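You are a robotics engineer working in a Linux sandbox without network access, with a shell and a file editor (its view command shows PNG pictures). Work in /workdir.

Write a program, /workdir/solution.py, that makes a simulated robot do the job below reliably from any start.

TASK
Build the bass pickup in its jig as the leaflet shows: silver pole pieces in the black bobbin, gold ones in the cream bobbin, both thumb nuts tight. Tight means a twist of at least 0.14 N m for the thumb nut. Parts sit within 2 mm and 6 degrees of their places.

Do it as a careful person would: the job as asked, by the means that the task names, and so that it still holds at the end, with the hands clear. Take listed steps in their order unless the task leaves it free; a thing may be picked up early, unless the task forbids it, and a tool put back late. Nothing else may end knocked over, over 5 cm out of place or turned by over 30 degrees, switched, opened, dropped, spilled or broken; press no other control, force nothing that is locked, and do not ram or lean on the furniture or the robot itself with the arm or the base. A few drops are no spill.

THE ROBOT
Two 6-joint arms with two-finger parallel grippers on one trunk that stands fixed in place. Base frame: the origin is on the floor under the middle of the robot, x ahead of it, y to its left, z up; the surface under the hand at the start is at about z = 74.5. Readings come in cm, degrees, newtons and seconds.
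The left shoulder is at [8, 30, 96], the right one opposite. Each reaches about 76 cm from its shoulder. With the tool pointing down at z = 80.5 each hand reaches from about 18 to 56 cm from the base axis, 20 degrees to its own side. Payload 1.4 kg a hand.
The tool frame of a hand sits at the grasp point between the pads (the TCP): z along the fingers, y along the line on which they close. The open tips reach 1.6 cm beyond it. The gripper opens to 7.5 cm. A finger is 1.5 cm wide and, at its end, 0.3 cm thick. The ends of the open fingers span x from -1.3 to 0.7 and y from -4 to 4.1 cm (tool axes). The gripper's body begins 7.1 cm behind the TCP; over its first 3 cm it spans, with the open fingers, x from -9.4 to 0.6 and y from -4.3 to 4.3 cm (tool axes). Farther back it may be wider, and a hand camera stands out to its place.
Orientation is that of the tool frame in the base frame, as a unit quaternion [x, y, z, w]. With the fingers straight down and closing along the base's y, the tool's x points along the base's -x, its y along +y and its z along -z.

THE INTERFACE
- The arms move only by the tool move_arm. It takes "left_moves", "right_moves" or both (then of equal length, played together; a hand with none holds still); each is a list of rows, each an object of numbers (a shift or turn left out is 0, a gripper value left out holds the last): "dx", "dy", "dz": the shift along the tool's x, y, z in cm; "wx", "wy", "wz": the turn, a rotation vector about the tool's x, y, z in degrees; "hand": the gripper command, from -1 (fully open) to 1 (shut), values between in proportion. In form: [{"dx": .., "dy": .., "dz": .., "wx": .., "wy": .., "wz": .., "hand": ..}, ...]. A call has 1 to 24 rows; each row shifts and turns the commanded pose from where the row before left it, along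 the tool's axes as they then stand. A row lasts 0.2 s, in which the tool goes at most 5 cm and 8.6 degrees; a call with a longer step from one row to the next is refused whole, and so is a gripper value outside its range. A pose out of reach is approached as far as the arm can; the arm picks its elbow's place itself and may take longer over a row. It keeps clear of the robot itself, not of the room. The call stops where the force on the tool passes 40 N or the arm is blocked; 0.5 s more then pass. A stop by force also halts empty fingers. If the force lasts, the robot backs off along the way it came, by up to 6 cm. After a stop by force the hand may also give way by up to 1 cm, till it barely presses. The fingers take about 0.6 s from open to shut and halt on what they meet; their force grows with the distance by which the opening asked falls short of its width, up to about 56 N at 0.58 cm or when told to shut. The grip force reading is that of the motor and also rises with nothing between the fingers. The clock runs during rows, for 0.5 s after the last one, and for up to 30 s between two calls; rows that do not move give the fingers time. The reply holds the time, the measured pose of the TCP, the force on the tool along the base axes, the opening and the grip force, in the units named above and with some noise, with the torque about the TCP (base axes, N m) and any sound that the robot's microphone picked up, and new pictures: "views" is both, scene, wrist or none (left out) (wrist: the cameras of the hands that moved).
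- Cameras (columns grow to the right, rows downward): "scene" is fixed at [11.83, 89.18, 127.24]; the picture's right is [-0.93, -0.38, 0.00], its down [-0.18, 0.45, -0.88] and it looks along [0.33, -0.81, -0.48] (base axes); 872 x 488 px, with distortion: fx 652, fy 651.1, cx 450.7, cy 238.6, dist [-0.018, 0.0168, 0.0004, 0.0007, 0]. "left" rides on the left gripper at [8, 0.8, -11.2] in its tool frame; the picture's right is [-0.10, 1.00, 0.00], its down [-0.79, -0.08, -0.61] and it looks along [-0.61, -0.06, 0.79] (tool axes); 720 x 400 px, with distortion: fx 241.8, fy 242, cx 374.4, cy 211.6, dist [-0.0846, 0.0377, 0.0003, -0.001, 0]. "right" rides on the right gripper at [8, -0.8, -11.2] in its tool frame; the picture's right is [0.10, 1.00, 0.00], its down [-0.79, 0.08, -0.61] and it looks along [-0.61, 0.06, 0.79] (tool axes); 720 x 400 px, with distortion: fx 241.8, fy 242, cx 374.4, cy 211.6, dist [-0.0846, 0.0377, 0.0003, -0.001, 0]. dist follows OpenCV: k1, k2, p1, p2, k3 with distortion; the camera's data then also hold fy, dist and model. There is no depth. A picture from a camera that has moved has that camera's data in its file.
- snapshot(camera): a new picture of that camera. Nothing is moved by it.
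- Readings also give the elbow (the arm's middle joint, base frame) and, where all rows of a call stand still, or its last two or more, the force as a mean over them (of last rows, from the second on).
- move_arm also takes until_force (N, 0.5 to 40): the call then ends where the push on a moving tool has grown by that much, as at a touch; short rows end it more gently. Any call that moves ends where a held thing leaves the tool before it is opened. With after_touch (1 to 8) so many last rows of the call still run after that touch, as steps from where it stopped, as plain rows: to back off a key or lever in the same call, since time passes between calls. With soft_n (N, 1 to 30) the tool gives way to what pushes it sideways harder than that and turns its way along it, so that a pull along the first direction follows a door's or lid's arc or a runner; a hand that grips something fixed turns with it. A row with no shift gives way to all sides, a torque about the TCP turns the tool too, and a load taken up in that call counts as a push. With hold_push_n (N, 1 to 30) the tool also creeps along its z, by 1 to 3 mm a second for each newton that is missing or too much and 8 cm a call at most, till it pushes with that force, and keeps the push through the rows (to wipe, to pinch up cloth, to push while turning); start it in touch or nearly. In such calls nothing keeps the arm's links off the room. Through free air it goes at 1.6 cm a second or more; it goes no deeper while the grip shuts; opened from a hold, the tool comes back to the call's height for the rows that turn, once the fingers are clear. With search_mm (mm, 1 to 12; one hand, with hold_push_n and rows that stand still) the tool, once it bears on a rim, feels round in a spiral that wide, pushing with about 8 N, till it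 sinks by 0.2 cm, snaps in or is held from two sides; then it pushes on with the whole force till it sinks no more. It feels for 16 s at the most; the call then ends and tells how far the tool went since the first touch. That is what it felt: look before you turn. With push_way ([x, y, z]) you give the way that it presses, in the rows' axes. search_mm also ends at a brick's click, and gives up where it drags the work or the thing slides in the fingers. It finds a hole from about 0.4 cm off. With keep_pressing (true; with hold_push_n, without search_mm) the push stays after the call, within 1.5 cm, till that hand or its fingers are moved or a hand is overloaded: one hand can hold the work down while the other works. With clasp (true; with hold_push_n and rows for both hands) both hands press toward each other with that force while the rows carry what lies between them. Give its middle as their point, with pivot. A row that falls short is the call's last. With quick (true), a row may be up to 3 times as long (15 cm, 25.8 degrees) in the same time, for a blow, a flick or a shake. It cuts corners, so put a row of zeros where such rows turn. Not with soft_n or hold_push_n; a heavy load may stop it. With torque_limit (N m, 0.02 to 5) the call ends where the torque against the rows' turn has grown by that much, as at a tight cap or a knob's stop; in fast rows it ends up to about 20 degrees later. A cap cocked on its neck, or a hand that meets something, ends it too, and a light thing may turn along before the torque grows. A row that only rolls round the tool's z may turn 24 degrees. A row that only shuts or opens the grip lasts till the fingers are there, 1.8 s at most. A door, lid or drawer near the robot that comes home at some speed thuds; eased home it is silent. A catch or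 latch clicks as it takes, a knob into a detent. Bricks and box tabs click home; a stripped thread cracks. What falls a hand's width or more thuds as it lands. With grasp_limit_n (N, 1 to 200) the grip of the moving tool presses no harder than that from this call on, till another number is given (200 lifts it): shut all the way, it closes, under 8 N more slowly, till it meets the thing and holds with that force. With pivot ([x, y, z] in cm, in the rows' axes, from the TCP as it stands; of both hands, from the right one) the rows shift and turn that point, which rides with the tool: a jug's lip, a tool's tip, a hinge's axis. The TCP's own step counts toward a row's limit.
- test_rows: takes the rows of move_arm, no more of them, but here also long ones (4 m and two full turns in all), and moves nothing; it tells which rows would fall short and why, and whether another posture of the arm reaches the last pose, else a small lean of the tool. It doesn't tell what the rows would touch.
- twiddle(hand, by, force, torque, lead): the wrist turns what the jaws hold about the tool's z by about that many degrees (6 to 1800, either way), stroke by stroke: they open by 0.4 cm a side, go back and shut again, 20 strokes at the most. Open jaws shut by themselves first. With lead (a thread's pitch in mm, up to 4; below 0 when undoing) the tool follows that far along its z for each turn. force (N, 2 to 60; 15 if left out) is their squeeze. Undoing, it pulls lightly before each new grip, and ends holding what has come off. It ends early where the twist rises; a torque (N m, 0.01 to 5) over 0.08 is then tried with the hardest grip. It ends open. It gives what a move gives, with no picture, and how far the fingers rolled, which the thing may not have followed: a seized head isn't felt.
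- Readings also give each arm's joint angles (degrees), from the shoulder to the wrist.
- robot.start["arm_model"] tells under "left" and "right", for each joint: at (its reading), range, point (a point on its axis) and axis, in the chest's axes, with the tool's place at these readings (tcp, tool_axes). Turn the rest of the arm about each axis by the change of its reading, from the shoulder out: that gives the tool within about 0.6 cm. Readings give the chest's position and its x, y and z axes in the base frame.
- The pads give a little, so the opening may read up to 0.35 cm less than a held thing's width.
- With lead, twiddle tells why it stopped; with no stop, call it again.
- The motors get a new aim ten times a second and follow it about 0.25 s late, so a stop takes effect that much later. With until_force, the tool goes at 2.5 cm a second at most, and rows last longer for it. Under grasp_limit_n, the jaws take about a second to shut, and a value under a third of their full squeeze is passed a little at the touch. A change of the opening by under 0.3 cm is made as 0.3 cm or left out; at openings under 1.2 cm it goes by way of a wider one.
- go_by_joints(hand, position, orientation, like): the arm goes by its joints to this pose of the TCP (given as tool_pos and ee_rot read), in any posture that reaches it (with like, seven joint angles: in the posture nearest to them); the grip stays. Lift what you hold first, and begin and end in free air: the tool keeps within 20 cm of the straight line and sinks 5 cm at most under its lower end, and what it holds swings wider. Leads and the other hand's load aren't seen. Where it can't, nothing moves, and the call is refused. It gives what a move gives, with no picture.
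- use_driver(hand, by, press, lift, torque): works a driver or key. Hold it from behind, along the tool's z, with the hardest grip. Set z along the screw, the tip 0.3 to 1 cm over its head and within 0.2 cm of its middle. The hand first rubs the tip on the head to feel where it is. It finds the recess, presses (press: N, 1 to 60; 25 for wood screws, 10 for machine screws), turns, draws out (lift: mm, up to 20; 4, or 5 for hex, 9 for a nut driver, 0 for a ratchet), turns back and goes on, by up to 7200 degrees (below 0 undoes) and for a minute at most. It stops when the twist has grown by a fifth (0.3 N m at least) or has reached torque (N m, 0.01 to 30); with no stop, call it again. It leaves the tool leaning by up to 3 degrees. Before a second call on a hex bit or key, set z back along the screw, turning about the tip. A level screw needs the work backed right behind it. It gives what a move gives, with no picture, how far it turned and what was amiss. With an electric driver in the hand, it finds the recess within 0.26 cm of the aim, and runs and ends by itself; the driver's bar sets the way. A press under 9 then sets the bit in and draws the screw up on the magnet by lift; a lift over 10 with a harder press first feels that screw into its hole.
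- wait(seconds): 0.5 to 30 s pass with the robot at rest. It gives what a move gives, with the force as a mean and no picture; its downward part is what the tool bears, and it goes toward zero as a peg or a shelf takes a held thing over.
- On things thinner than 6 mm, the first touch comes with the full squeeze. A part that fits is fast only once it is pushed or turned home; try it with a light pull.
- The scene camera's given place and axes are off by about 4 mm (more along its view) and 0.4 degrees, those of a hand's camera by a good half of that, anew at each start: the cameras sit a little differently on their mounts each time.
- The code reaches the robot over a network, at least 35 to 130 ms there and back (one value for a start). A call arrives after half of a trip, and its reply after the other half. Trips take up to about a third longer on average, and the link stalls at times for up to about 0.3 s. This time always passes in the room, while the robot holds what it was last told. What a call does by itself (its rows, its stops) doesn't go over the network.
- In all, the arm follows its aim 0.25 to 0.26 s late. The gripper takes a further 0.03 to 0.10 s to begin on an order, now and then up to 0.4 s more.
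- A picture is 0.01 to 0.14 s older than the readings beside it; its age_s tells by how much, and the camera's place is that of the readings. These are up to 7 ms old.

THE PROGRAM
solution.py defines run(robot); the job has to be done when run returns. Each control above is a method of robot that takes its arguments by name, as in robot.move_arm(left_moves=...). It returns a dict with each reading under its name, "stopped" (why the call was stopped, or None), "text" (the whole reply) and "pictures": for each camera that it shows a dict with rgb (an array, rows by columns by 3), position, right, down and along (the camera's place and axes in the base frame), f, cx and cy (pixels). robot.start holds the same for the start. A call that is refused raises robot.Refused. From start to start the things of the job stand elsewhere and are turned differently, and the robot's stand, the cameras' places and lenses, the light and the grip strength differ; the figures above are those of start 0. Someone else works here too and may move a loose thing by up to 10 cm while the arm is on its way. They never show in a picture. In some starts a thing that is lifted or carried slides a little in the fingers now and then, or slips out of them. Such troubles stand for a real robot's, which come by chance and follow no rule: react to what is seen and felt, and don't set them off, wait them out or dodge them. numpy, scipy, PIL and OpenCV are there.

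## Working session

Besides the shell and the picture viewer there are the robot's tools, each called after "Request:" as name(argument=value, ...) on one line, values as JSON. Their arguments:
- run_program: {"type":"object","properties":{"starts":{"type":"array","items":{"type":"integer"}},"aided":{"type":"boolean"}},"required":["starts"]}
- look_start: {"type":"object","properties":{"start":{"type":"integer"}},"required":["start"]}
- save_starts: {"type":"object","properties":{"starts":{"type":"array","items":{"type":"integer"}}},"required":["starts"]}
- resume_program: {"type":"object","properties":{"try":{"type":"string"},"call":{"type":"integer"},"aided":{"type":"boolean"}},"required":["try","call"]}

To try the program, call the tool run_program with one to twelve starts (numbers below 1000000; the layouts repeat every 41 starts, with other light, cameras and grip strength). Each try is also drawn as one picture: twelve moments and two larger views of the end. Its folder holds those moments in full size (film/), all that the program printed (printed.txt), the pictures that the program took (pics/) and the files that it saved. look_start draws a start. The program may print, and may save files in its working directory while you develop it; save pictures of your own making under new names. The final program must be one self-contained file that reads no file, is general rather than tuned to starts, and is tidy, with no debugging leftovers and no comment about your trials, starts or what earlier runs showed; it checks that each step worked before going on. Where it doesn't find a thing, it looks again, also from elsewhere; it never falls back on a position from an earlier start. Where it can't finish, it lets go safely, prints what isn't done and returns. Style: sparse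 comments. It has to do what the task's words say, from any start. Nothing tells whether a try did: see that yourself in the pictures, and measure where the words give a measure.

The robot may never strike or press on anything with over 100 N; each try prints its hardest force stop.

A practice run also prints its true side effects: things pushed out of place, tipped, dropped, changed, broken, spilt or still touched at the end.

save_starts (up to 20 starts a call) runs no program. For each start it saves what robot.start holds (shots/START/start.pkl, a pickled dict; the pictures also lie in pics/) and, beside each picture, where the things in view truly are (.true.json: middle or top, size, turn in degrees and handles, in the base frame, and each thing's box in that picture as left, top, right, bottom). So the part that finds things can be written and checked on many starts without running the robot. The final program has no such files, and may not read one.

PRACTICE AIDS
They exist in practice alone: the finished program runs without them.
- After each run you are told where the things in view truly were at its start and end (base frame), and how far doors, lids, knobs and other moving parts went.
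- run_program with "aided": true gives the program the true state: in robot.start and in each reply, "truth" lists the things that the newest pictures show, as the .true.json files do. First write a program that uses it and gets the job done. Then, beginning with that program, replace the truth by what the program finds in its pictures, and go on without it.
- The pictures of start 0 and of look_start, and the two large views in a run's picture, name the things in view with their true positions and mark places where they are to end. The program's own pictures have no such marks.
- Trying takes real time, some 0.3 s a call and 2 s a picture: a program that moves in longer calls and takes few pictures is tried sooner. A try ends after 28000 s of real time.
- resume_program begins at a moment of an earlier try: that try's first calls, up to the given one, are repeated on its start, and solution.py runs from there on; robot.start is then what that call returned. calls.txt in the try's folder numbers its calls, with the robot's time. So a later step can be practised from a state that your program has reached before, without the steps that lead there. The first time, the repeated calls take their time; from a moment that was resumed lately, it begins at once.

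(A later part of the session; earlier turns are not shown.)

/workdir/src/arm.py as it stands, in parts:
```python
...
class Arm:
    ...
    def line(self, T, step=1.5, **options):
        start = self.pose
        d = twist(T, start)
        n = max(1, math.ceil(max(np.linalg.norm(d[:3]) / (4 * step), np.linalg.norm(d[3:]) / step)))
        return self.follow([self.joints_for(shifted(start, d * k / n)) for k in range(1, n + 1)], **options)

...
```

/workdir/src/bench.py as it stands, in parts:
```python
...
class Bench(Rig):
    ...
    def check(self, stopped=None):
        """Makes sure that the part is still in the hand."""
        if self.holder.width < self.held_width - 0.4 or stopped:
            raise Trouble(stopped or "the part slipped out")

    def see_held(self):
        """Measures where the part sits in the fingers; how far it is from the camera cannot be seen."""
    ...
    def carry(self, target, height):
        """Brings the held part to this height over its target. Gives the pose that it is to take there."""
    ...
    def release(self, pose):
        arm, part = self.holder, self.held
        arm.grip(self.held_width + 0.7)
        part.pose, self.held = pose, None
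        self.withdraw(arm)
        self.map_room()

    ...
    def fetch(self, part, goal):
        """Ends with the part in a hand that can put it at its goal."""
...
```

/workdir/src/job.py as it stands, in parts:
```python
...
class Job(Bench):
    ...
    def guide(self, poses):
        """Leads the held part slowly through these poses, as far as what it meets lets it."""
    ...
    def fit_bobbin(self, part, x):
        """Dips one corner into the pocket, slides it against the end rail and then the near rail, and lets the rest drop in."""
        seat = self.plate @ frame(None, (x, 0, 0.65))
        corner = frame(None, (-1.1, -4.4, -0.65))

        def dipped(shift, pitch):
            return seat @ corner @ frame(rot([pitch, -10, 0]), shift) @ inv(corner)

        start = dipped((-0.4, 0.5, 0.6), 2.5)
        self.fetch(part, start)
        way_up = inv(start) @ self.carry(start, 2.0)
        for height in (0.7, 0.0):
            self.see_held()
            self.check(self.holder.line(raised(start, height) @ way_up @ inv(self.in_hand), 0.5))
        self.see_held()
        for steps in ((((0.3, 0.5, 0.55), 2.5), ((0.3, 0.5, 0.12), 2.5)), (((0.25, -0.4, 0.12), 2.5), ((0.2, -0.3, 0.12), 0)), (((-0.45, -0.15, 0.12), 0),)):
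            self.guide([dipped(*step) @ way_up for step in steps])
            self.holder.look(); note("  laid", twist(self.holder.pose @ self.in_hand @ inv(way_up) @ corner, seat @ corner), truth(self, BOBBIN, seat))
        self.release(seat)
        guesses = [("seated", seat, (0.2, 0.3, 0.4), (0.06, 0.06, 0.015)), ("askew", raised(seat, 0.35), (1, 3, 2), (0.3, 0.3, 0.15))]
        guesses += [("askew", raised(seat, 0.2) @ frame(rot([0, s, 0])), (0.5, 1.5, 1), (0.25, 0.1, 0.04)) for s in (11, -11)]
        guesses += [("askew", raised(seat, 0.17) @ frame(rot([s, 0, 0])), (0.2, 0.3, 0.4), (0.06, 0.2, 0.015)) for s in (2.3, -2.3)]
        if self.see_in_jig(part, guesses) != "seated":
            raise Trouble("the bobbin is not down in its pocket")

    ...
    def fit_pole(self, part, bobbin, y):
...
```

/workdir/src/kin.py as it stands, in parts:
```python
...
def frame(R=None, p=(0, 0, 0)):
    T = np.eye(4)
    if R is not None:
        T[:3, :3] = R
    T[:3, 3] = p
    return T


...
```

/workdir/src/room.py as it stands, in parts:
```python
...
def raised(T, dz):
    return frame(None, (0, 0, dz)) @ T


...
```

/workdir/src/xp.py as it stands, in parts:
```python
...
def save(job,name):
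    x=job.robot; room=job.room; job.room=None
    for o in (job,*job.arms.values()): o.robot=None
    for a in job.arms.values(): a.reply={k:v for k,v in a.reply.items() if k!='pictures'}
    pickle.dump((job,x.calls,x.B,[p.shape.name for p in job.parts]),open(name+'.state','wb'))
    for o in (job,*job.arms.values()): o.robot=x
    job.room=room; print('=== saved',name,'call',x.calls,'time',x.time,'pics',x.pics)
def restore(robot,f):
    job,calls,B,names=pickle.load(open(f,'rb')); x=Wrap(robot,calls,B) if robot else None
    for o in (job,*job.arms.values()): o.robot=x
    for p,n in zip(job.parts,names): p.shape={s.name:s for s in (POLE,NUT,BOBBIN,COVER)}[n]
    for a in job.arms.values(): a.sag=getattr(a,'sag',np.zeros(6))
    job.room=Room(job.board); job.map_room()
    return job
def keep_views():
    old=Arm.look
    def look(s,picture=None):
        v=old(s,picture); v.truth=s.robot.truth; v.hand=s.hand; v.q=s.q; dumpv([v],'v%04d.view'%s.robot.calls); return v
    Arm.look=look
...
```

```bash
cd /workdir; ./lg 041 "laid|drawn|in jig|EXC|!!" 100
```

```text
  laid [ 2.3  -9.7  -0.28  0.11  0.33  0.24] TRUE[-0.09  0.3   0.55] t8 y0 #91
  laid [ 0.57 -9.77 -0.06  0.1  -0.05 -0.03] TRUE[-0.09 -0.1   0.15] t7 y0 #93
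  laid [ -0.02 -10.55   0.1    0.1   -0.06   0.14] TRUE[-0.09 -0.1   0.35] t8 y0 #95
  in jig seated [ 1.17 -0.03  2.95] [-0.05  0.06  0.2 ] seated 0.78 askew 0.78 askew 0.58 askew 0.53
  laid [ 2.57 -9.69 -0.19  0.04  0.3  -0.  ] TRUE[-0.09  0.2   0.35] t8 y0 #118
  laid [ 0.47 -9.65  0.12  0.09 -0.05 -0.04] TRUE[-0.09 -0.1   0.15] t7 y0 #120
  laid [ -0.09 -10.63   0.15   0.07  -0.05   0.22] TRUE[-0.09 -0.1   0.35] t8 y0 #122
  in jig seated [ 1.21 -0.04  2.95] [-0.05  0.09  0.1 ] seated 0.76 askew 0.76 askew 0.58 askew 0.48
  laid [ 2.59 -9.94 -0.16  0.04  0.31 -0.03] TRUE[-0.09  0.2   0.35] t8 y0 #145
  laid [ 0.62 -9.75  0.01  0.09 -0.04 -0.05] TRUE[-0.09 -0.1   0.15] t6 y0 #147
  laid [ -0.07 -10.94   0.14   0.09  -0.05   0.21] TRUE[-0.09 -0.1   0.35] t7 y0 #149
  in jig seated [ 1.19 -0.02  2.95] [-0.03  0.09 -0.04] seated 0.77 askew 0.77 askew 0.59 askew 0.38
  laid [  2.53 -10.01  -0.41   0.03   0.24  -0.02] TRUE[-0.09  0.2   0.35] t8 y0 #172
  laid [ 0.61 -9.61 -0.08  0.09 -0.06 -0.05] TRUE[-0.09 -0.1   0.15] t7 y0 #174
  laid [ -0.25 -10.86   0.15   0.05  -0.06   0.33] TRUE[-0.19 -0.1   0.55] t8 y0 #176
  in jig seated [ 1.15 -0.05  2.95] [-0.06  0.07  0.06] seated 0.77 askew 0.77 askew 0.58 askew 0.49
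  laid [ 2.61 -9.72  0.05  0.18  0.56  0.05] TRUE[-0.01  0.5   0.45] t10 y1 #199
  laid [  0.55 -10.02  -0.06   0.17  -0.04   0.04] TRUE[-0.01 -0.1   0.25] t10 y0 #201
  laid [ -0.01 -10.66   0.45   0.09  -0.05   0.26] TRUE[-0.11 -0.1   0.45] t11 y1 #203
  in jig seated [-1.22 -0.03  2.95] [-0.01  0.05  0.1 ] seated 0.43 askew 0.40 askew 0.36 askew 0.37
  laid [  2.42 -10.    -0.27   0.15   0.31   0.12] TRUE[-0.01  0.2   0.45] t10 y0 #230
  laid [ 0.48 -9.83 -0.02  0.09 -0.06 -0.04] TRUE[-0.11 -0.1   0.15] t8 y0 #232
  laid [ -0.06 -10.65   0.2    0.08  -0.07   0.22] TRUE[-0.11 -0.1   0.45] t9 y0 #234
  in jig seated [-1.2  -0.06  2.95] [-0.04  0.03  0.31] seated 0.43 askew 0.41 askew 0.38 askew 0.40
  laid [ 2.56 -9.96  0.08  0.18  0.61  0.04] TRUE[-0.01  0.5   0.45] t10 y0 #257
  laid [  0.45 -10.03   0.24   0.15  -0.05   0.03] TRUE[-0.01 -0.1   0.25] t10 y0 #259
  laid [  0.01 -10.62   0.2    0.06  -0.06   0.18] TRUE[-0.11 -0.1   0.35] t11 y0 #261
  in jig seated [-1.21 -0.07  2.95] [-0.01  0.05  0.09] seated 0.46 askew 0.40 askew 0.39 askew 0.39
  laid [ 2.7  -9.91 -0.09  0.21  0.58  0.09] TRUE[0.09 0.5  0.45] t10 y0 #284
  laid [ 0.47 -9.94  0.15  0.18 -0.06  0.05] TRUE[-0.01 -0.1   0.25] t9 y0 #286
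  laid [ -0.12 -10.66   0.51   0.09  -0.04   0.29] TRUE[-0.11 -0.1   0.45] t10 y1 #288
  in jig askew [-1.28 -0.04  3.15] [ -0.07 -11.54   0.14] seated 0.18 askew 0.48 askew 0.25 askew 0.
EXC the bobbin is not down in its pocket
  laid [ 2.62 -9.67 -0.43  0.07  0.44 -0.  ] TRUE[-0.11  0.3   0.35] t7 y0 #313
  laid [  0.99 -10.07  -0.05   0.08  -0.04  -0.03] TRUE[-0.11 -0.1   0.25] t6 y0 #315
  laid [  0.24 -10.84   0.23   0.06  -0.07   0.3 ] TRUE[-0.11 -0.1   0.45] t8 y0 #317
  in jig seated [-1.22 -0.04  2.95] [ 0.02  0.05 -0.14] seated 0.46 askew 0.40 askew 0.38 askew 0.39
  laid [  2.41 -10.12  -0.24   0.17   0.38   0.03] TRUE[-0.01  0.3   0.45] t10 y0 #340
  laid [  0.71 -10.08   0.01   0.23  -0.05   0.04] TRUE[ 0.09 -0.1   0.25] t10 y0 #342
  laid [ -0.1  -10.84   0.38   0.07  -0.06   0.22] TRUE[-0.11 -0.1   0.45] t11 y1 #344
  in jig seated [-1.23 -0.05  2.95] [-0.02  0.04  0.09] seated 0.41 askew 0.34 askew 0.34 askew 0.36
```

```bash
cd /workdir; python3 - <<'EOF'
p='/workdir/src/job.py'; s=open(p).read()
a=s.index('        def dipped('); b=s.index('        self.release(seat)')
s=s[:a]+'''        def dipped(x, y, z, pitch, roll):
            return seat @ corner @ frame(rot([pitch, -roll, 0]), (x, y, z)) @ inv(corner)

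        start = dipped(-0.4, 0.5, 0.6, 2.5, 10)
        self.fetch(part, start)
        way_up = inv(start) @ self.carry(start, 2.0)
        for height in (0.7, 0.0):
            self.see_held()
            self.check(self.holder.line(raised(start, height) @ way_up @ inv(self.in_hand), 0.5))
        self.see_held()
        self.guide([dipped(*step) @ way_up for step in ((0.3, 0.5, 0.55, 2.5, 10), (0.3, 0.5, 0.12, 2.5, 10), (0.25, -0.4, 0.12, 2.5, 10),
                                                        (0.2, -0.3, 0.12, 0, 10), (-0.3, -0.15, 0, 0, 10), (-0.2, -0.1, 0, 0, 5))])
'''+s[b:]
open(p,'w').write(s)
EOF
cat > solution.py <<'EOF'
import sys
sys.path.insert(0,'/workdir/src')
from xp import *
def run(robot):
    j=restore(robot,'/workdir/runs/041_start0/b1_0.state'); keep_views()
    black,cream=sorted((p for p in j.parts if p.shape is BOBBIN),key=lambda p:p.tint)
    poles=sorted((p for p in j.parts if p.shape is POLE),key=lambda p:p.tint)
    for k,p in enumerate(poles):
      for t in range(3):
        try:
            j.fit_pole(p,cream if k<4 else black,HOLE_ROW[k%4]); save(j,'pole%d'%k); break
        except Exception: traceback.print_exc(file=sys.stdout)
        if j.held: sys.stdout=j.robot.out; return
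    sys.stdout=j.robot.out
EOF
./lg 041 "saved b1_0"
```

```text
=== saved b1_0 call 209 time 261.4 pics 66
```

Request:
resume_program(try="041_start0", call=209, aided=true)

```text
start 0: the program ran to its end; ended at 612 s after 261 calls; force stops 0; side effects: none; picture: runs/042_start0/film.png
truly, at the start (base frame, cm): wound bobbin middle [38.6, 30.0, 76.0], turned 79.0 degrees; pole piece middle [47.1, 21.5, 76.5], turned -180.0 degrees; pole piece middle [35.7, -21.8, 75.6], turned 71.0 degrees; pole piece middle [48.8, 47.9, 75.6], turned 6.0 degrees; pole piece middle [37.8, 20.1, 76.5], turned 158.0 degrees; wound bobbin middle [57.3, 14.7, 76.0], turned 99.0 degrees; pole piece middle [28.6, -11.8, 75.6], turned -88.0 degrees; pole piece middle [30.2, 2.8, 75.6], turned -21.0 degrees; pole piece middle [42.8, 3.8, 76.5], turned 109.0 degrees; pole piece middle [29.2, 14.9, 75.6], turned -11.0 degrees; bass pickup cover middle [60.7, -8.7, 76.4], turned -115.0 degrees; thumb nut middle [48.6, -15.4, 76.4], turned -23.0 degrees; thumb nut middle [46.4, -0.1, 76.5], turned 63.0 degrees; pickup baseplate middle [49.5, 10.0, 78.2], turned -90.0 degrees; pickup kit board middle [49.5, 10.0, 76.1], turned -90.0 degrees; yellow band t-shirt middle [51.2, 60.8, 78.0], its own corners (two of the hem, then the upper outer ends) [[55.4, 63.4, 74.6], [51.5, 59.7, 74.6], [39.9, 63.5, 74.6], [48.2, 64.4, 74.6]], the middle of its top edge [48.1, 62.9, 80.3], 16% lying open
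truly, at the end (base frame, cm): wound bobbin middle [48.3, 9.9, 78.3], turned 90.0 degrees; pole piece middle [48.2, 10.9, 78.8], turned 159.0 degrees; pole piece middle [48.3, 7.1, 78.8], turned 7.0 degrees; pole piece middle [48.2, 9.0, 78.8], turned 168.0 degrees; pole piece middle [48.3, 12.8, 78.8], turned -146.0 degrees; wound bobbin middle [50.6, 9.9, 78.3], turned 90.0 degrees; pole piece middle [50.6, 9.0, 78.8], turned -37.0 degrees; pole piece middle [50.6, 10.9, 78.8], turned 164.0 degrees; pole piece middle [50.6, 7.1, 78.8], turned 99.0 degrees; pole piece middle [50.6, 12.8, 78.8], turned 149.0 degrees; bass pickup cover middle [60.7, -8.7, 76.4], turned -115.0 degrees; thumb nut middle [48.6, -15.4, 76.4], turned -23.0 degrees; thumb nut middle [46.6, -0.1, 76.4], turned 27.0 degrees; pickup baseplate middle [49.5, 9.9, 78.2], turned -90.0 degrees; pickup kit board middle [49.5, 10.0, 76.1], turned -90.0 degrees; pickup leaflet middle [78.0, 10.0, 87.8], turned -90.0 degrees
truly, parts that move: piano eighth octave c key slides from 0 (shut) to 10 (open) mm: -0 at the start, -0 to -0 on the way, -0 at the end; piano seventh octave b key slides from 0 (shut) to 10 (open) mm: -0 at the start, -0 to -0 on the way, -0 at the end
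```

```bash
cd /workdir; ./lg 042 | grep -v "refit\|  off\|  held\|closed\|in hand" | cut -c1-230
```

```text
route pole [-6.69 -6.22  1.1 ] left cost 0.1 direct 0.1 to [ 1.15 -2.9   3.9 ] [0. 0. 1.] G [ 0. 20.  0.] [0.36 0.   1.59]
carry cost [0.27]
  peck left 0.01 d1 0.25 felt 0.61 seen 0.61 shares 0.00 0.41 T [ 0.24  0.08  1.12 -0.05  0.05 -0.61] rim [ 0.22  0.05  1.12 -0.03  0.09  0.  ] true TRUE[-0.05 -0.   -0.6 ] t0 y9 #231 [ -38.9    55.47
  in jig seated [ 1.14 -2.87  3.39] [ -0.02  -0.09 -90.  ] seated 0.66 proud 0.39 TRUE[-0.04 -0.03  0.01] t0 y9 #237
=== saved pole0 call 237 time 297.6 pics 9
route pole [-20.91 -21.79   0.18] left cost 0.1 direct 0.1 to [ 1.15 -1.    3.9 ] [0. 0. 1.] G [ 0. 20.  0.] [0.36 0.   1.59]
carry cost [0.1]
  peck left 0.07 d1 0.39 felt 0.68 seen 0.68 shares 0.00 0.32 T [-0.15  0.92  1.08 -0.03 -0.05 -0.68] rim [-0.19  0.91  1.09 -0.04 -0.18 -0.  ] true TRUE[-0.05 -0.1  -0.7 ] t1 y51 #263 [-14.08  51.86 
  in jig seated [ 1.15 -1.    3.39] [  -0.02    0.01 -140.  ] seated 0.67 proud 0.44 TRUE[0.05 0.   0.01] t0 y53 #269
=== saved pole1 call 269 time 334.5 pics 18
route pole [-19.28  -7.16   0.18] left cost 0.1 direct 0.1 to [1.15 0.9  3.9 ] [0. 0. 1.] G [ 0. 20.  0.] [0.36 0.   1.59]
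carry cost [0.52]
  peck left 0.03 d1 0.38 felt 0.56 seen 0.56 shares 0.00 0.41 T [ 0.05  1.8   2.37 -0.03  0.01 -0.56] rim [ 0.04  1.78  2.37 -0.06 -0.09 -0.  ] true TRUE[-0.05 -0.   -0.5 ] t2 y74 #293 [-11.44  51.63 
  in jig seated [1.14 0.91 3.38] [  0.    -0.05 -80.  ] seated 0.64 proud 0.44 TRUE[-0.04 -0.01  0.02] t0 y74 #299
=== saved pole2 call 299 time 377.9 pics 27
route pole [-20.31   4.92   0.19] left cost 0.1 direct 0.1 to [1.15 2.8  3.89] [0. 0. 1.] G [ 0. 20.  0.] [0.36 0.   1.59]
carry cost [1.89]
  peck left 0.04 d1 0.02 felt 0.00 seen -0.03 shares 0.13 0.46 T [ 0.18  1.3   1.98  0.16 -0.05 -0.  ] rim [ 0.14  1.3   1.98  0.19 -0.02  0.  ] true TRUE[ 0.15 -0.1   0.01] t1 y58 #315 [ -9.48  50.7 
  peck left 0.03 d1 0.37 felt 0.60 seen 0.52 shares 0.31 0.45 T [ 0.16  1.86  2.   -0.02  0.   -0.6 ] rim [ 0.13  1.88  2.    0.03 -0.05 -0.  ] true TRUE[-0.05 -0.   -0.59] t2 y58 #322 [ -9.48  51.38 
  in jig seated [1.14 2.8  3.39] [ 0.   -0.01 60.  ] seated 0.59 proud 0.39 TRUE[ 0.06 -0.    0.01] t0 y59 #328
=== saved pole3 call 328 time 419.7 pics 37
route pole [-13.83 -31.77   0.19] right cost 0.8 direct 0.8 to [-1.21 -2.88  3.9 ] [0. 0. 1.] G [  0. -30.   0.] [-0.52  0.    1.51]
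carry cost [0.45]
  peck left 0.04 d1 0.15 felt 0.14 seen 0.11 shares 0.43 0.45 T [-0.22  0.53 -0.4   0.02  0.05 -0.14] rim [-0.18  0.5  -0.4  -0.09 -0.03 -0.01] true TRUE[-0.09 -0.02 -0.1 ] t1 y-84 #351 [41.48 51.29 7
  peck left 0.01 d1 0.41 felt 0.41 seen 0.33 shares 0.26 0.25 T [-0.27 -0.05  0.35 -0.03 -0.06 -0.41] rim [-0.25 -0.03  0.35 -0.14 -0.03 -0.  ] true TRUE[ 0.01 -0.12 -0.4 ] t1 y-83 #373 [41.5  51.34 7
  in jig seated [-1.19 -2.93  3.4 ] [  0.05   0.15 -70.  ] seated 0.58 proud 0.24 TRUE[-0.01 -0.07  0.  ] t0 y-83 #379
=== saved pole4 call 379 time 477.2 pics 48
route pole [-0.78 37.88  0.2 ] left cost 0.4 direct 0.4 to [-1.22 -0.98  3.9 ] [0. 0. 1.] G [ 0. 20.  0.] [0.36 0.   1.59]
found pole [-0.78 37.88  0.2 ] [0. 0. 1.] 1.6591969
Traceback (most recent call last):
  File "solution.py", line 11, in run
    j.fit_pole(p,cream if k<4 else black,HOLE_ROW[k%4]); save(j,'pole%d'%k); break
    ~~~~~~~~~~^^^^^^^^^^^^^^^^^^^^^^^^^^^^^^^^^^^^^^^^^
  File "/workdir/src/job.py", line 105, in fit_pole
    self.fetch(part, goal)
    ~~~~~~~~~~^^^^^^^^^^^^
  File "/workdir/src/bench.py", line 229, in fetch
    self.pick(part, arm, T, number)
    ~~~~~~~~~^^^^^^^^^^^^^^^^^^^^^^
  File "/workdir/src/bench.py", line 150, in pick
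    raise Trouble(f"the {part.shape.name} was not where it had been")
rig.Trouble: the pole was not where it had been
route pole [-0.78 37.88  0.2 ] left cost 0.1 direct 0.1 to [-1.22 -0.98  3.9 ] [0. 0. 1.] G [ 0. 20.  0.] [0.36 0.   1.59]
carry cost [0.]
  peck left 0.03 d1 0.46 felt 0.53 seen 0.53 shares 0.00 0.35 T [ 0.2   0.77 -0.21 -0.07 -0.01 -0.53] rim [ 0.25  0.75 -0.21 -0.16 -0.08 -0.  ] true TRUE[-0.08 -0.02 -0.5 ] t1 y78 #409 [-14.21  52.36 
  in jig seated [-1.24 -0.96  3.39] [ -0.02  -0.09 -40.  ] seated 0.67 proud 0.65 TRUE[-0.06 -0.04  0.01] t0 y78 #415
=== saved pole5 call 415 time 538.3 pics 60
route pole [-2.41 11.5   1.1 ] left cost 0.1 direct 0.1 to [-1.22  0.92  3.9 ] [0. 0. 1.] G [ 0. 20.  0.] [0.36 0.   1.59]
carry cost [0.24]
  peck left 0.03 d1 0.34 felt 0.81 seen 0.81 shares 0.00 0.45 T [ 0.52  2.28  2.4  -0.03 -0.02 -0.81] rim [ 0.58  2.27  2.4  -0.14 -0.13 -0.  ] true TRUE[ 0.02 -0.02 -0.8 ] t3 y69 #430 [-11.78  52.11 
  in jig proud [-1.24  0.93  3.38] [   0.4    -0.92 -110.  ] seated 0.64 proud 0.66 TRUE[-0.06 -0.03  0.02] t0 y69 #436
=== saved pole6 call 436 time 567.0 pics 68
route pole [-11.7   10.1    1.08] left cost 0.1 direct 0.1 to [-1.22  2.82  3.9 ] [0. 0. 1.] G [ 0. 20.  0.] [0.36 0.   1.59]
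found pole [-11.69  10.15   1.1 ] [-0. -0.  1.] 1.6233077
Traceback (most recent call last):
  File "solution.py", line 11, in run
    j.fit_pole(p,cream if k<4 else black,HOLE_ROW[k%4]); save(j,'pole%d'%k); break
    ~~~~~~~~~~^^^^^^^^^^^^^^^^^^^^^^^^^^^^^^^^^^^^^^^^^
  File "/workdir/src/job.py", line 105, in fit_pole
    self.fetch(part, goal)
    ~~~~~~~~~~^^^^^^^^^^^^
  File "/workdir/src/bench.py", line 229, in fetch
    self.pick(part, arm, T, number)
    ~~~~~~~~~^^^^^^^^^^^^^^^^^^^^^^
  File "/workdir/src/bench.py", line 150, in pick
    raise Trouble(f"the {part.shape.name} was not where it had been")
rig.Trouble: the pole was not where it had been
route pole [-11.69  10.15   1.1 ] left cost 0.1 direct 0.1 to [-1.22  2.82  3.9 ] [0. 0. 1.] G [ 0. 20.  0.] [0.36 0.   1.59]
carry cost [0.07]
  peck left 0.03 d1 0.30 felt 0.69 seen 0.69 shares 0.00 0.40 T [ 0.33  1.43  1.64 -0.04 -0.03 -0.69] rim [ 0.38  1.4   1.64 -0.15 -0.14 -0.  ] true TRUE[ 0.02 -0.02 -0.7 ] t2 y-59 #464 [ -9.55  51.03
  in jig seated [-1.21  2.82  3.4 ] [  -0.     -0.01 -180.  ] seated 0.61 proud 0.54 TRUE[ 0.01 -0.02  0.  ] t0 y-56 #470
=== saved pole7 call 470 time 612.3 pics 81
```

```bash
cd /workdir; ls; wc -l src/*.py; cat solution.py; cat src/job.py
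```

```text
exp
lg
old
pics
runs
shots
solution.py
src
start0
tmp
  243 src/arm.py
  237 src/bench.py
   89 src/board.py
   48 src/cam.py
   22 src/clear.py
   28 src/dbg.py
  211 src/detect.py
   47 src/dev.py
  110 src/edges.py
  165 src/job.py
   73 src/kin.py
   17 src/mont.py
   82 src/plan.py
   12 src/rect.py
   93 src/rig.py
   81 src/room.py
  210 src/shapes.py
   54 src/xp.py
 1822 total
import sys
sys.path.insert(0,'/workdir/src')
from xp import *
def run(robot):
    j=restore(robot,'/workdir/runs/041_start0/b1_0.state'); keep_views()
    black,cream=sorted((p for p in j.parts if p.shape is BOBBIN),key=lambda p:p.tint)
    poles=sorted((p for p in j.parts if p.shape is POLE),key=lambda p:p.tint)
    for k,p in enumerate(poles):
      for t in range(3):
        try:
            j.fit_pole(p,cream if k<4 else black,HOLE_ROW[k%4]); save(j,'pole%d'%k); break
        except Exception: traceback.print_exc(file=sys.stdout)
        if j.held: sys.stdout=j.robot.out; return
    sys.stdout=j.robot.out
from bench import *

BOBBIN_TOP = PLATE + 1.3
TURNING = Grasps(round_grasps(2.15, (0.5, 1.5), (1.2, 1.4), 9.0, range(-30, 51, 5)), SPINS)


def squared(T, alike):
    """The one of a part's like poses that is turned least."""
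    poses = T @ alike
    return poses[np.trace(poses, axis1=1, axis2=2).argmax()]


class Job(Bench):
    def find_studs(self):
        views = self.views_of([T[:3, 3] * [1, 0.5, 1] for T in self.studs for _ in range(2)], 15, (-40, 40, 40, -40))
        for k, T in enumerate(self.studs):
            self.studs[k], _, share = fit_part(STUD_POST, T, spread_in(np.eye(3), [0.1] * 3, (0.1, 0.1, 0.01)), views, 0.18, self.things(near=T))
            note("stud", self.studs[k][:3, 3], share, self.robot.plate())

    @property
    def plate(self):
        a, b = (T[:3, 3] for T in self.studs)
        return frame(rot([0, 0, math.degrees(math.atan2(a[0] - b[0], b[1] - a[1]))]), (*(a + b)[:2] / 2, PLATE))

    def see_in_jig(self, part, guesses):
        """Measures a part that has been let go in the jig. Each guess is a pose with its play; gives the name of the one that fits."""
        views = self.views_of([part.pose[:3, 3]] * 2, 16, (-40, 40))
        others = self.things(part, part.pose)
        fits = [(name, *fit_part(part.shape, T, spread_in(np.eye(3), turn, shift), views, 2 * max(shift), others)) for name, T, turn, shift in guesses]
        name, T, _, share = max(fits, key=lambda fit: fit[3] - 0.04 * (fit[0] == "askew"))
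        note("  in jig", name, T[:3, 3], rotvec(T[:3, :3]), " ".join("%s %.2f" % (f[0], f[3]) for f in fits), truth(self, part.shape, T))
        if share < 0.25:
            self.look_for(part, part.pose[:3, 3])
            raise Trouble(f"the {part.shape.name} is not where it was put")
        part.pose = T
        return name

    def guide(self, poses):
        """Leads the held part slowly through these poses, as far as what it meets lets it."""
        arm = self.holder
        corners = [arm.pose] + [T @ inv(self.in_hand) for T in poses]
        path = []
        for a, b in zip(corners, corners[1:]):
            d = twist(b, a)
            n = 1 + int(np.linalg.norm(d[3:]) / 0.15 + np.linalg.norm(d[:3]) / 2)
            path += [arm.joints_for(shifted(a, d * (k + 1) / n)) for k in range(n)]
        self.check(arm.follow(path, free=False))

    def fit_bobbin(self, part, x):
        """Dips one corner into the pocket, slides it against the end rail and then the near rail, and lets the rest drop in."""
        seat = self.plate @ frame(None, (x, 0, 0.65))
        corner = frame(None, (-1.1, -4.4, -0.65))

        def dipped(x, y, z, pitch, roll):
            return seat @ corner @ frame(rot([pitch, -roll, 0]), (x, y, z)) @ inv(corner)

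        start = dipped(-0.4, 0.5, 0.6, 2.5, 10)
        self.fetch(part, start)
        way_up = inv(start) @ self.carry(start, 2.0)
        for height in (0.7, 0.0):
            self.see_held()
            self.check(self.holder.line(raised(start, height) @ way_up @ inv(self.in_hand), 0.5))
        self.see_held()
        self.guide([dipped(*step) @ way_up for step in ((0.3, 0.5, 0.55, 2.5, 10), (0.3, 0.5, 0.12, 2.5, 10), (0.25, -0.4, 0.12, 2.5, 10),
                                                        (0.2, -0.3, 0.12, 0, 10), (-0.3, -0.15, 0, 0, 10), (-0.2, -0.1, 0, 0, 5))])
        self.release(seat)
        guesses = [("seated", seat, (0.2, 0.3, 0.4), (0.06, 0.06, 0.015)), ("askew", raised(seat, 0.35), (1, 3, 2), (0.3, 0.3, 0.15))]
        guesses += [("askew", raised(seat, 0.2) @ frame(rot([0, s, 0])), (0.5, 1.5, 1), (0.25, 0.1, 0.04)) for s in (11, -11)]
        guesses += [("askew", raised(seat, 0.17) @ frame(rot([s, 0, 0])), (0.2, 0.3, 0.4), (0.06, 0.2, 0.015)) for s in (2.3, -2.3)]
        if self.see_in_jig(part, guesses) != "seated":
            raise Trouble("the bobbin is not down in its pocket")

    def engage(self, pose, mouths, depth):
        """Lowers the held part from this pose, at which it just meets its mates at the mouths, till it is on or in them."""
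        arm, shape, rim = self.holder, self.held.shape, mouths[0][2]
        self.see_held()
        self.check(arm.line(raised(pose, 0.55) @ inv(self.in_hand), 0.7))
        for _ in range(10):
            self.see_held()
            tips = move(self.in_hand @ inv(pose), mouths)
            middle = tips.mean(0)
            left = arm.aim(tips, mouths)
            arm.sink(middle, rim - 0.5)
            d1 = rim - move(arm.pose, middle)[2]
            if d1 > 0.15:
                arm.sink(middle, rim - depth - 0.15)
            self.check()
            view = arm.look()
            T = view.tool @ self.in_hand
            others = self.things(near=T)
            inside, _, s1 = fit_part(shape, frame(T[:3, :3], (*pose[:2, 3], T[2, 3])), spread_in(np.eye(3), [0.7] * 3, (0.04, 0.04, 0.3)), [view], 0.4, others)
            on_rim, _, s2 = fit_part(shape, frame(T[:3, :3], (*T[:2, 3], pose[2, 3])), spread_in(np.eye(3), [0.7] * 3, (0.2, 0.2, 0.03)), [view], 0.4, others)
            felt, seen = pose[2, 3] - T[2, 3], pose[2, 3] - inside[2, 3]
            note("  peck left %.2f d1 %.2f felt %.2f seen %.2f" % (left, d1, felt, seen), "shares %.2f %.2f" % (s1, s2), "T", twist(T, pose), "rim", twist(on_rim, pose), "true", truth(self, shape, pose), arm.q)
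            if felt > 0.3 and seen > 0.3:
                self.in_hand = inv(view.tool) @ inside
                return
            self.in_hand = inv(view.tool) @ on_rim
            arm.sink(move(self.in_hand @ inv(pose), mouths).mean(0), rim + 0.5)
        raise Trouble(f"the {shape.name} will not go on")

    def fit_pole(self, part, bobbin, y):
        mouth = move(bobbin.pose, (0, y, 0.65))
        goal = frame(None, mouth + (0, 0, 0.3))
        self.fetch(part, goal)
        pose = raised(self.carry(goal, 2.3), 0.8)
        self.engage(pose, [mouth], 0.7)
        self.release(raised(pose, -1.3))
        self.see_in_jig(part, [("seated", part.pose, [0.5] * 3, (0.04, 0.04, 0.03)), ("proud", raised(part.pose, 0.6), [2] * 3, (0.05, 0.05, 0.3))])

    def fit_cover(self, part):
        a, b = (T[:3, 3] for T in self.studs)
        goal = frame(rot([0, 0, math.degrees(math.atan2(a[0] - b[0], b[1] - a[1]))]), (*(a + b)[:2] / 2, BOBBIN_TOP + 0.5))
        self.fetch(part, goal)
        pose = raised(self.carry(goal, 2.3), 0.5)
        self.engage(pose, [a + (0, 0, 0.65), b + (0, 0, 0.65)], 0.7)
        self.release(raised(pose, -1.3))
        self.see_in_jig(part, [("seated", part.pose, [0.3] * 3, (0.06, 0.06, 0.03)), ("askew", raised(part.pose, 0.7), [4] * 3, (0.2, 0.2, 0.4))])

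    def start_nut(self, part, stud):
        goal = raised(stud, 1.55)
        self.fetch(part, goal)
        pose = raised(self.carry(goal, 2.0), 0.6)
        self.engage(pose, [stud[:3, 3] + (0, 0, 0.65)], 0.6)
        self.release(raised(pose, -0.6))

    def tighten(self, part):
        self.map_room(part)
        seat, best = frame(None, (*part.pose[:2, 3], 4.1)), (-np.inf,)
        for hand, arm in self.arms.items():
            cost, T = all_costs(arm, self.room, TURNING, seat, 0.9)
            for steps in range(2, 13):
                runs = np.array([np.roll(cost, -k, 0) for k in range(steps + 1)])
                worth = math.log(steps) - 0.25 * runs.max(0) - 0.25 * runs.mean(0) - 0.3 * TURNING.costs
                first, k = np.unravel_index(worth.argmax(), worth.shape)
                if worth[first, k] > best[0]:
                    best = (worth[first, k], hand, [T[(first + n) % len(SPINS), k] for n in range(steps, -1, -1)])
        _, hand, stroke = best
        arm, turned = self.use(hand), 0.0
        note("tighten", hand, len(stroke), best[0], rotvec(stroke[0][:3, :3] @ DOWN), rotvec(stroke[-1][:3, :3] @ DOWN))
        self.map_room()
        self.travel(arm, raised(stroke[0], 3.0), opening=3.1)
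        arm.look()
        count = 0
        while turned < 7.3 * 360:
            height = max(0.4 - 0.07 * turned / 360, 0)
            arm.line(raised(stroke[0], height))
            if count % 4 == 0 or count < 3:
                view = arm.look()
                self.refit(part, [view], 0.3)
            if np.linalg.norm(twist(raised(stroke[0], height), arm.pose)[3:]) > 0.17:
                arm.line(raised(stroke[0], height))
            start = arm.pose
            arm.grip(0, 33)
            path = [arm.joints_for(raised(T, height - 0.2)) for T in stroke]
            arm.follow([q for a, b in zip(path, path[1:]) for q in ((a + b) / 2, b)], free=False)
            turned -= twist(arm.pose, start)[2]
            r = arm.reply
            note("  stroke", count, "%.0f" % turned, r[hand + "_wrist_torque"], r[hand + "_ft_force"], arm.width, r[hand + "_grip_force"], twist(start, raised(stroke[0], height))[3:], twist(arm.pose, raised(stroke[-1], height))[2:], path[-1] - arm.q)
            arm.grip(3.1)
            if count % 4 == 0 or count < 3:
                arm.look()
            arm.follow([arm.joints_for(raised(T, height + 0.1)) for T in stroke[-2:0:-1]])
            part.pose, count = raised(seat, height), count + 1
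        arm.line(backed(arm.pose, 3.0))
```

```bash
cd /workdir; cat src/bench.py
```

```text
from rig import *

STOCK = ((COVER, 1), (BOBBIN, 2), (NUT, 2), (POLE, 8))


def truth(bench, shape, T): return bench.robot.error(shape, T)  # dev
class Part:
    def __init__(self, shape):
        self.shape, self.pose, self.tint, self.fitted = shape, None, None, False


def backed(T, distance):
    """The pose drawn back upward in the plane of its fingers."""
    return frame(None, distance * unit([0, 0, 1] - T[2, 1] * T[:3, 1])) @ T


def spread_in(R, turn, shift):
    """A covariance of turns and shifts that are given along the axes R."""
    both = np.kron(np.eye(2), R)
    return both @ np.diag(np.r_[turn, shift]) ** 2 @ both.T


class Bench(Rig):
    """Finding, taking and setting down the parts."""

    def __init__(self, robot):
        super().__init__(robot)
        self.parts = [Part(shape) for shape, count in STOCK for _ in range(count)]
        self.studs = [frame(None, (0, y, PLATE + 0.65)) for y in (-STUD, STUD)]
        self.held, self.holder, self.in_hand, self.held_width, self.exit = None, None, None, 0.0, None

    def things(self, but=None, near=None):
        found = [(p.shape, p.pose) for p in self.parts if p is not but and p is not self.held and p.pose is not None] + [RAILS_AT]
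        return [(shape, T) for shape, T in found if near is None or np.linalg.norm(T[:3, 3] - near[:3, 3]) < shape.radius + 7]

    def map_room(self, but=None):
        self.room.update(self.things(but) + [(STUD_POST, T) for T in self.studs])

    def take_stock(self, views):
        """Looks in the views for the parts whose place is not known."""
        evidence = Evidence(views, self.board)
        for thing in self.things():
            evidence.explain(*thing)
        for shape, _ in STOCK:
            missing = [p for p in self.parts if p.shape is shape and p.pose is None]
            for part, T in zip(missing, evidence.find(shape, len(missing), self.things()) if missing else []):
                part.pose, part.tint = T, evidence.colour(shape, T)
                note("found", shape.name, T[:3, 3], T[:3, 2], part.tint)
        self.map_room()

    def views_of(self, targets, distance, turns):
        """Pictures of the targets from these sides, by the hand that sees them better."""
        views = []
        for target, turn in zip(targets, turns):
            options = {hand: self.viewpoints(hand, target, distance, turn) for hand in HANDS}
            hand = min(HANDS, key=lambda h: np.min(options[h][1], initial=np.inf) + 1.5 * (h not in self.busy))
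            if len(options[hand][0]):
                arm = self.use(hand)
                self.travel(arm, options[hand][0][0], opening=FULL_OPENING)
                views.append(arm.look())
        return views

    def look_for(self, part, place):
        """Seeks a part round the place where it was last, then all over the table."""
        part.pose = None
        self.map_room()
        place, views = np.r_[place[:2], 0.5], []
        for shifts, distance, turns in (([(0, 0, 0)] * 2, 21, (-35, 35)), ([(7, 7, 0), (7, -7, 0), (-7, -7, 0), (-7, 7, 0)], 21, (0, 0, 0, 0))):
            views += self.views_of(place + shifts, distance, turns)
            self.take_stock(views)
            if part.pose is not None:
                return
        self.take_stock(views + self.survey())

    def refit(self, part, views, reach=0.6):
        """Measures a part anew where it rests. Tells whether it is there."""
        spread = spread_in(np.eye(3), (0.5, 0.5, 4), (reach / 2, reach / 2, 0.02))
        others = self.things(part, part.pose)
        T, _, share = max((fit_part(part.shape, part.pose, spread, views, r, others) for r in (0.1, reach)), key=lambda fit: fit[2])
        note("  refit", part.shape.name, "share %.2f" % share, twist(T, part.pose), [v.agree for v in views], truth(self, part.shape, T))
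        if share > 0.3:
            part.pose = T
        return share > 0.3

    def spots(self, part, toward, count=5):
        """Free, flat places where a part can be set down."""
        self.map_room(part)
        size = part.shape.radius
        P = move(inv(self.board), lattice(np.arange(28, 54, 2.0), np.arange(-46, 47, 2.0), [FELT_HEIGHT]))
        ring = np.concatenate([circle(np.zeros(3), r, 16)[:, 0] for r in np.linspace(0.1, 1, 5)])
        ground, around = support(P[:, 0], P[:, 1]), P[:, None] + ring * (size + 0.6)
        flat = np.ptp(support(around[..., 0], around[..., 1]), axis=1) < 0.01
        T = np.array([frame(None, (*p[:2], z)) for p, z in zip(P, ground)])
        free = flat & (ground < 0.1) & (self.room.gaps(T, ring * (size + 1.2), [1])[0] > -1.0)
        roomy = sum(np.maximum(self.room.gaps(T, ring * (size + more), [2])[0], -2) for more in (1, 3, 6))
        cost = np.linalg.norm(P - toward, axis=1) / 20 + np.abs(move(self.board, P)[:, 0] - 42) / 8 - roomy / 2 - ground
        chosen = []
        for k in np.flatnonzero(free)[np.argsort(cost[free])]:
            if len(chosen) < count and all(np.linalg.norm(T[k, :3, 3] - other[:3, 3]) > 12 for other in chosen):
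                chosen.append(T[k])
        return chosen

    def rests(self, part, toward):
        """Poses in which the part may be set down on its way."""
        shape, headings = part.shape, turns([0, 0, 1], range(0, 360 if part.shape is NUT else 180, 30))
        ways = [np.eye(4), *(headings @ frame(LYING))] if shape in (POLE, NUT) else headings
        return [spot @ raised(way, -move(way, shape.points)[:, 2].min()) for spot in self.spots(part, toward) for way in ways]

    def route(self, part, goal):
        """The first leg of a part's best way to its goal: the hand, its pose at the part, the grasp's number, and where to go."""
        grasps = GRASPS[part.shape.name]
        self.map_room(part)

        def costs(at):
            return np.array([reach_costs(arm, self.room, grasps, at)[0] for arm in self.arms.values()])

        start, end = costs(part.pose) + [[0.3 * (hand not in self.busy)] for hand in HANDS], costs(goal)
        if part.shape is BOBBIN:
            end[:, ~grasps.exits.any(1)] = np.inf
        legs, targets, onward = (start + end + grasps.costs)[None], [goal], np.zeros(1)
        if legs.min() > REGRASP + 1:
            rests = self.rests(part, (part.pose[:3, 3] + goal[:3, 3]) / 2)
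            there = np.array([costs(at) for at in rests])
            last = (there + end + grasps.costs).min((1, 2)) + REGRASP
            more = np.array([((c + there + grasps.costs).min((1, 2)) + last).min() for c in there]) + REGRASP
            legs, targets = np.r_[legs, start + there + grasps.costs], targets + rests
            onward = np.r_[0, np.minimum(last, more)]
        total = legs + onward[:, None, None]
        if not np.isfinite(total.min()):
            raise Trouble(f"no way to take the {part.shape.name}")
        leg, hand, k = np.unravel_index(total.argmin(), total.shape)
        arm = self.arms[HANDS[hand]]
        note("route", part.shape.name, part.pose[:3, 3], arm.hand, "cost %.1f direct %.1f" % (total.min(), total[0].min()), "to", targets[leg][:3, 3], targets[leg][:3, 2], "G", rotvec(DOWN @ grasps.poses[k][:3, :3]), grasps.poses[k][:3, 3])
        return arm, reach_costs(arm, self.room, grasps, part.pose)[1][k], k, targets[leg]

    def pick(self, part, arm, T, number):
        self.use(arm.hand)
        self.map_room(part)
        grasps, grasp = GRASPS[part.shape.name], inv(part.pose) @ T
        width, self.exit = grasps.widths[number], frame(None, grasps.exits[number])
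        in_holes = grasps.exits[number].any()
        spare = 0.65 if in_holes else next((s for s in (1.8, 1.4, 1.0) if self.room.gaps(T, finger_points(width + s), [1])[0] > 0), 0.8)
        self.map_room()
        self.travel(arm, backed(T @ self.exit, 2.0 if in_holes else part.shape.size[2] / 2 + 2.5), opening=width + spare)
        stops = [grasp @ self.exit] * int(in_holes) + [grasp]
        for k in range(8):
            if not self.refit(part, [arm.look()], 0.3 if k else 0.6):
                arm.line(backed(arm.pose, 3.0))
                self.look_for(part, part.pose[:3, 3])
                raise Trouble(f"the {part.shape.name} was not where it had been")
            off = twist(part.pose @ stops[0], arm.pose)
            note("  off", off, arm.q)
            if np.linalg.norm(off[3:5]) < 0.17 + 0.03 * k and abs(off[5]) < 0.11 + 0.03 * k + 0.2 * (len(stops) - 1):
                stops.pop(0)
                if not stops:
                    break
            arm.line(part.pose @ stops[0], 1.0)
        arm.grip(0, GRIP[part.shape.name])
        note("  closed", arm.width, width)
        if not width - 0.45 < arm.width < width + 0.3:
            arm.grip(width + spare)
            self.withdraw(arm)
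            self.look_for(part, part.pose[:3, 3])
            raise Trouble(f"the fingers missed the {part.shape.name}")
        view = arm.look()
        centred = frame(None, -view.tool[:3, 1] * move(inv(view.tool), part.pose[:3, 3])[1] * (part.shape in (POLE, NUT)))
        part.pose = centred @ part.pose
        self.refit(part, [view], 0.3)
        self.held, self.holder, self.in_hand, self.held_width = part, arm, inv(view.tool) @ part.pose, arm.width
        note("  in hand", self.in_hand[:3, 3], self.in_hand[:3, 2])
        self.map_room()
        self.check(arm.line(backed(arm.pose, 2.5), 1.0))

    def check(self, stopped=None):
        """Makes sure that the part is still in the hand."""
        if self.holder.width < self.held_width - 0.4 or stopped:
            raise Trouble(stopped or "the part slipped out")

    def see_held(self):
        """Measures where the part sits in the fingers; how far it is from the camera cannot be seen."""
        arm, shape = self.holder, self.held.shape
        view = arm.look()
        T = view.tool @ self.in_hand
        sight = unit(T[:3, 3] - view.T[:3, 3])
        spread = spread_in(view.tool[:3, :3], (0.7, 1.0 if shape in (POLE, NUT) else 3.0, 0.7), (0, 0, 0))
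        spread[3:, 3:] = 0.12 ** 2 * (np.eye(3) - 0.97 * np.outer(sight, sight))
        T, _, share = fit_part(shape, T, spread, [view], 0.3, self.things(near=T))
        note("  held", shape.name, "share %.2f" % share, twist(inv(view.tool) @ T, self.in_hand), view.agree, truth(self, shape, T))
        self.in_hand = inv(view.tool) @ T
        return view

    def carry(self, target, height):
        """Brings the held part to this height over its target. Gives the pose that it is to take there."""
        arm, shape = self.holder, self.held.shape
        grasps = Grasps([(inv(self.in_hand), self.held_width, 0.0, None)], GRASPS[shape.name].alike)
        cost, T = reach_costs(arm, self.room, grasps, target, spare=0.4, least=-0.25)
        note("carry cost", cost)
        if not np.isfinite(cost[0]):
            raise Trouble(f"the {shape.name} sits badly in the hand")
        self.travel(arm, raised(T[0], height), move(self.in_hand, shape.points))
        self.check()
        return T[0] @ self.in_hand

    def lower(self, pose):
        """Moves the held part onto this pose and lets go."""
        arm = self.holder
        for height in (0.6, -0.1):
            self.see_held()
            goal = raised(pose, height) @ inv(self.in_hand)
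            self.check(arm.line(goal, 0.5, free=height > 0))
            note("  lower", twist(arm.pose, goal))
        self.release(pose)

    def release(self, pose):
        arm, part = self.holder, self.held
        arm.grip(self.held_width + 0.7)
        part.pose, self.held = pose, None
        self.withdraw(arm)
        self.map_room()

    def withdraw(self, arm):
        out = arm.pose @ self.exit
        arm.follow([arm.joints_for(backed(out, height)) for height in (0, 0.6, 1.2, 1.9, 2.6)])

    def fetch(self, part, goal):
        """Ends with the part in a hand that can put it at its goal."""
        for _ in range(5):
            arm, T, number, target = self.route(part, goal)
            self.pick(part, arm, T, number)
            if target is goal:
                return
            self.lower(self.carry(target, 1.5))
        raise Trouble(f"the {part.shape.name} cannot be taken the right way")


REGRASP = 2.0
GRIP = {"pole": 25, "nut": 25, "bobbin": 20, "cover": 20}
```

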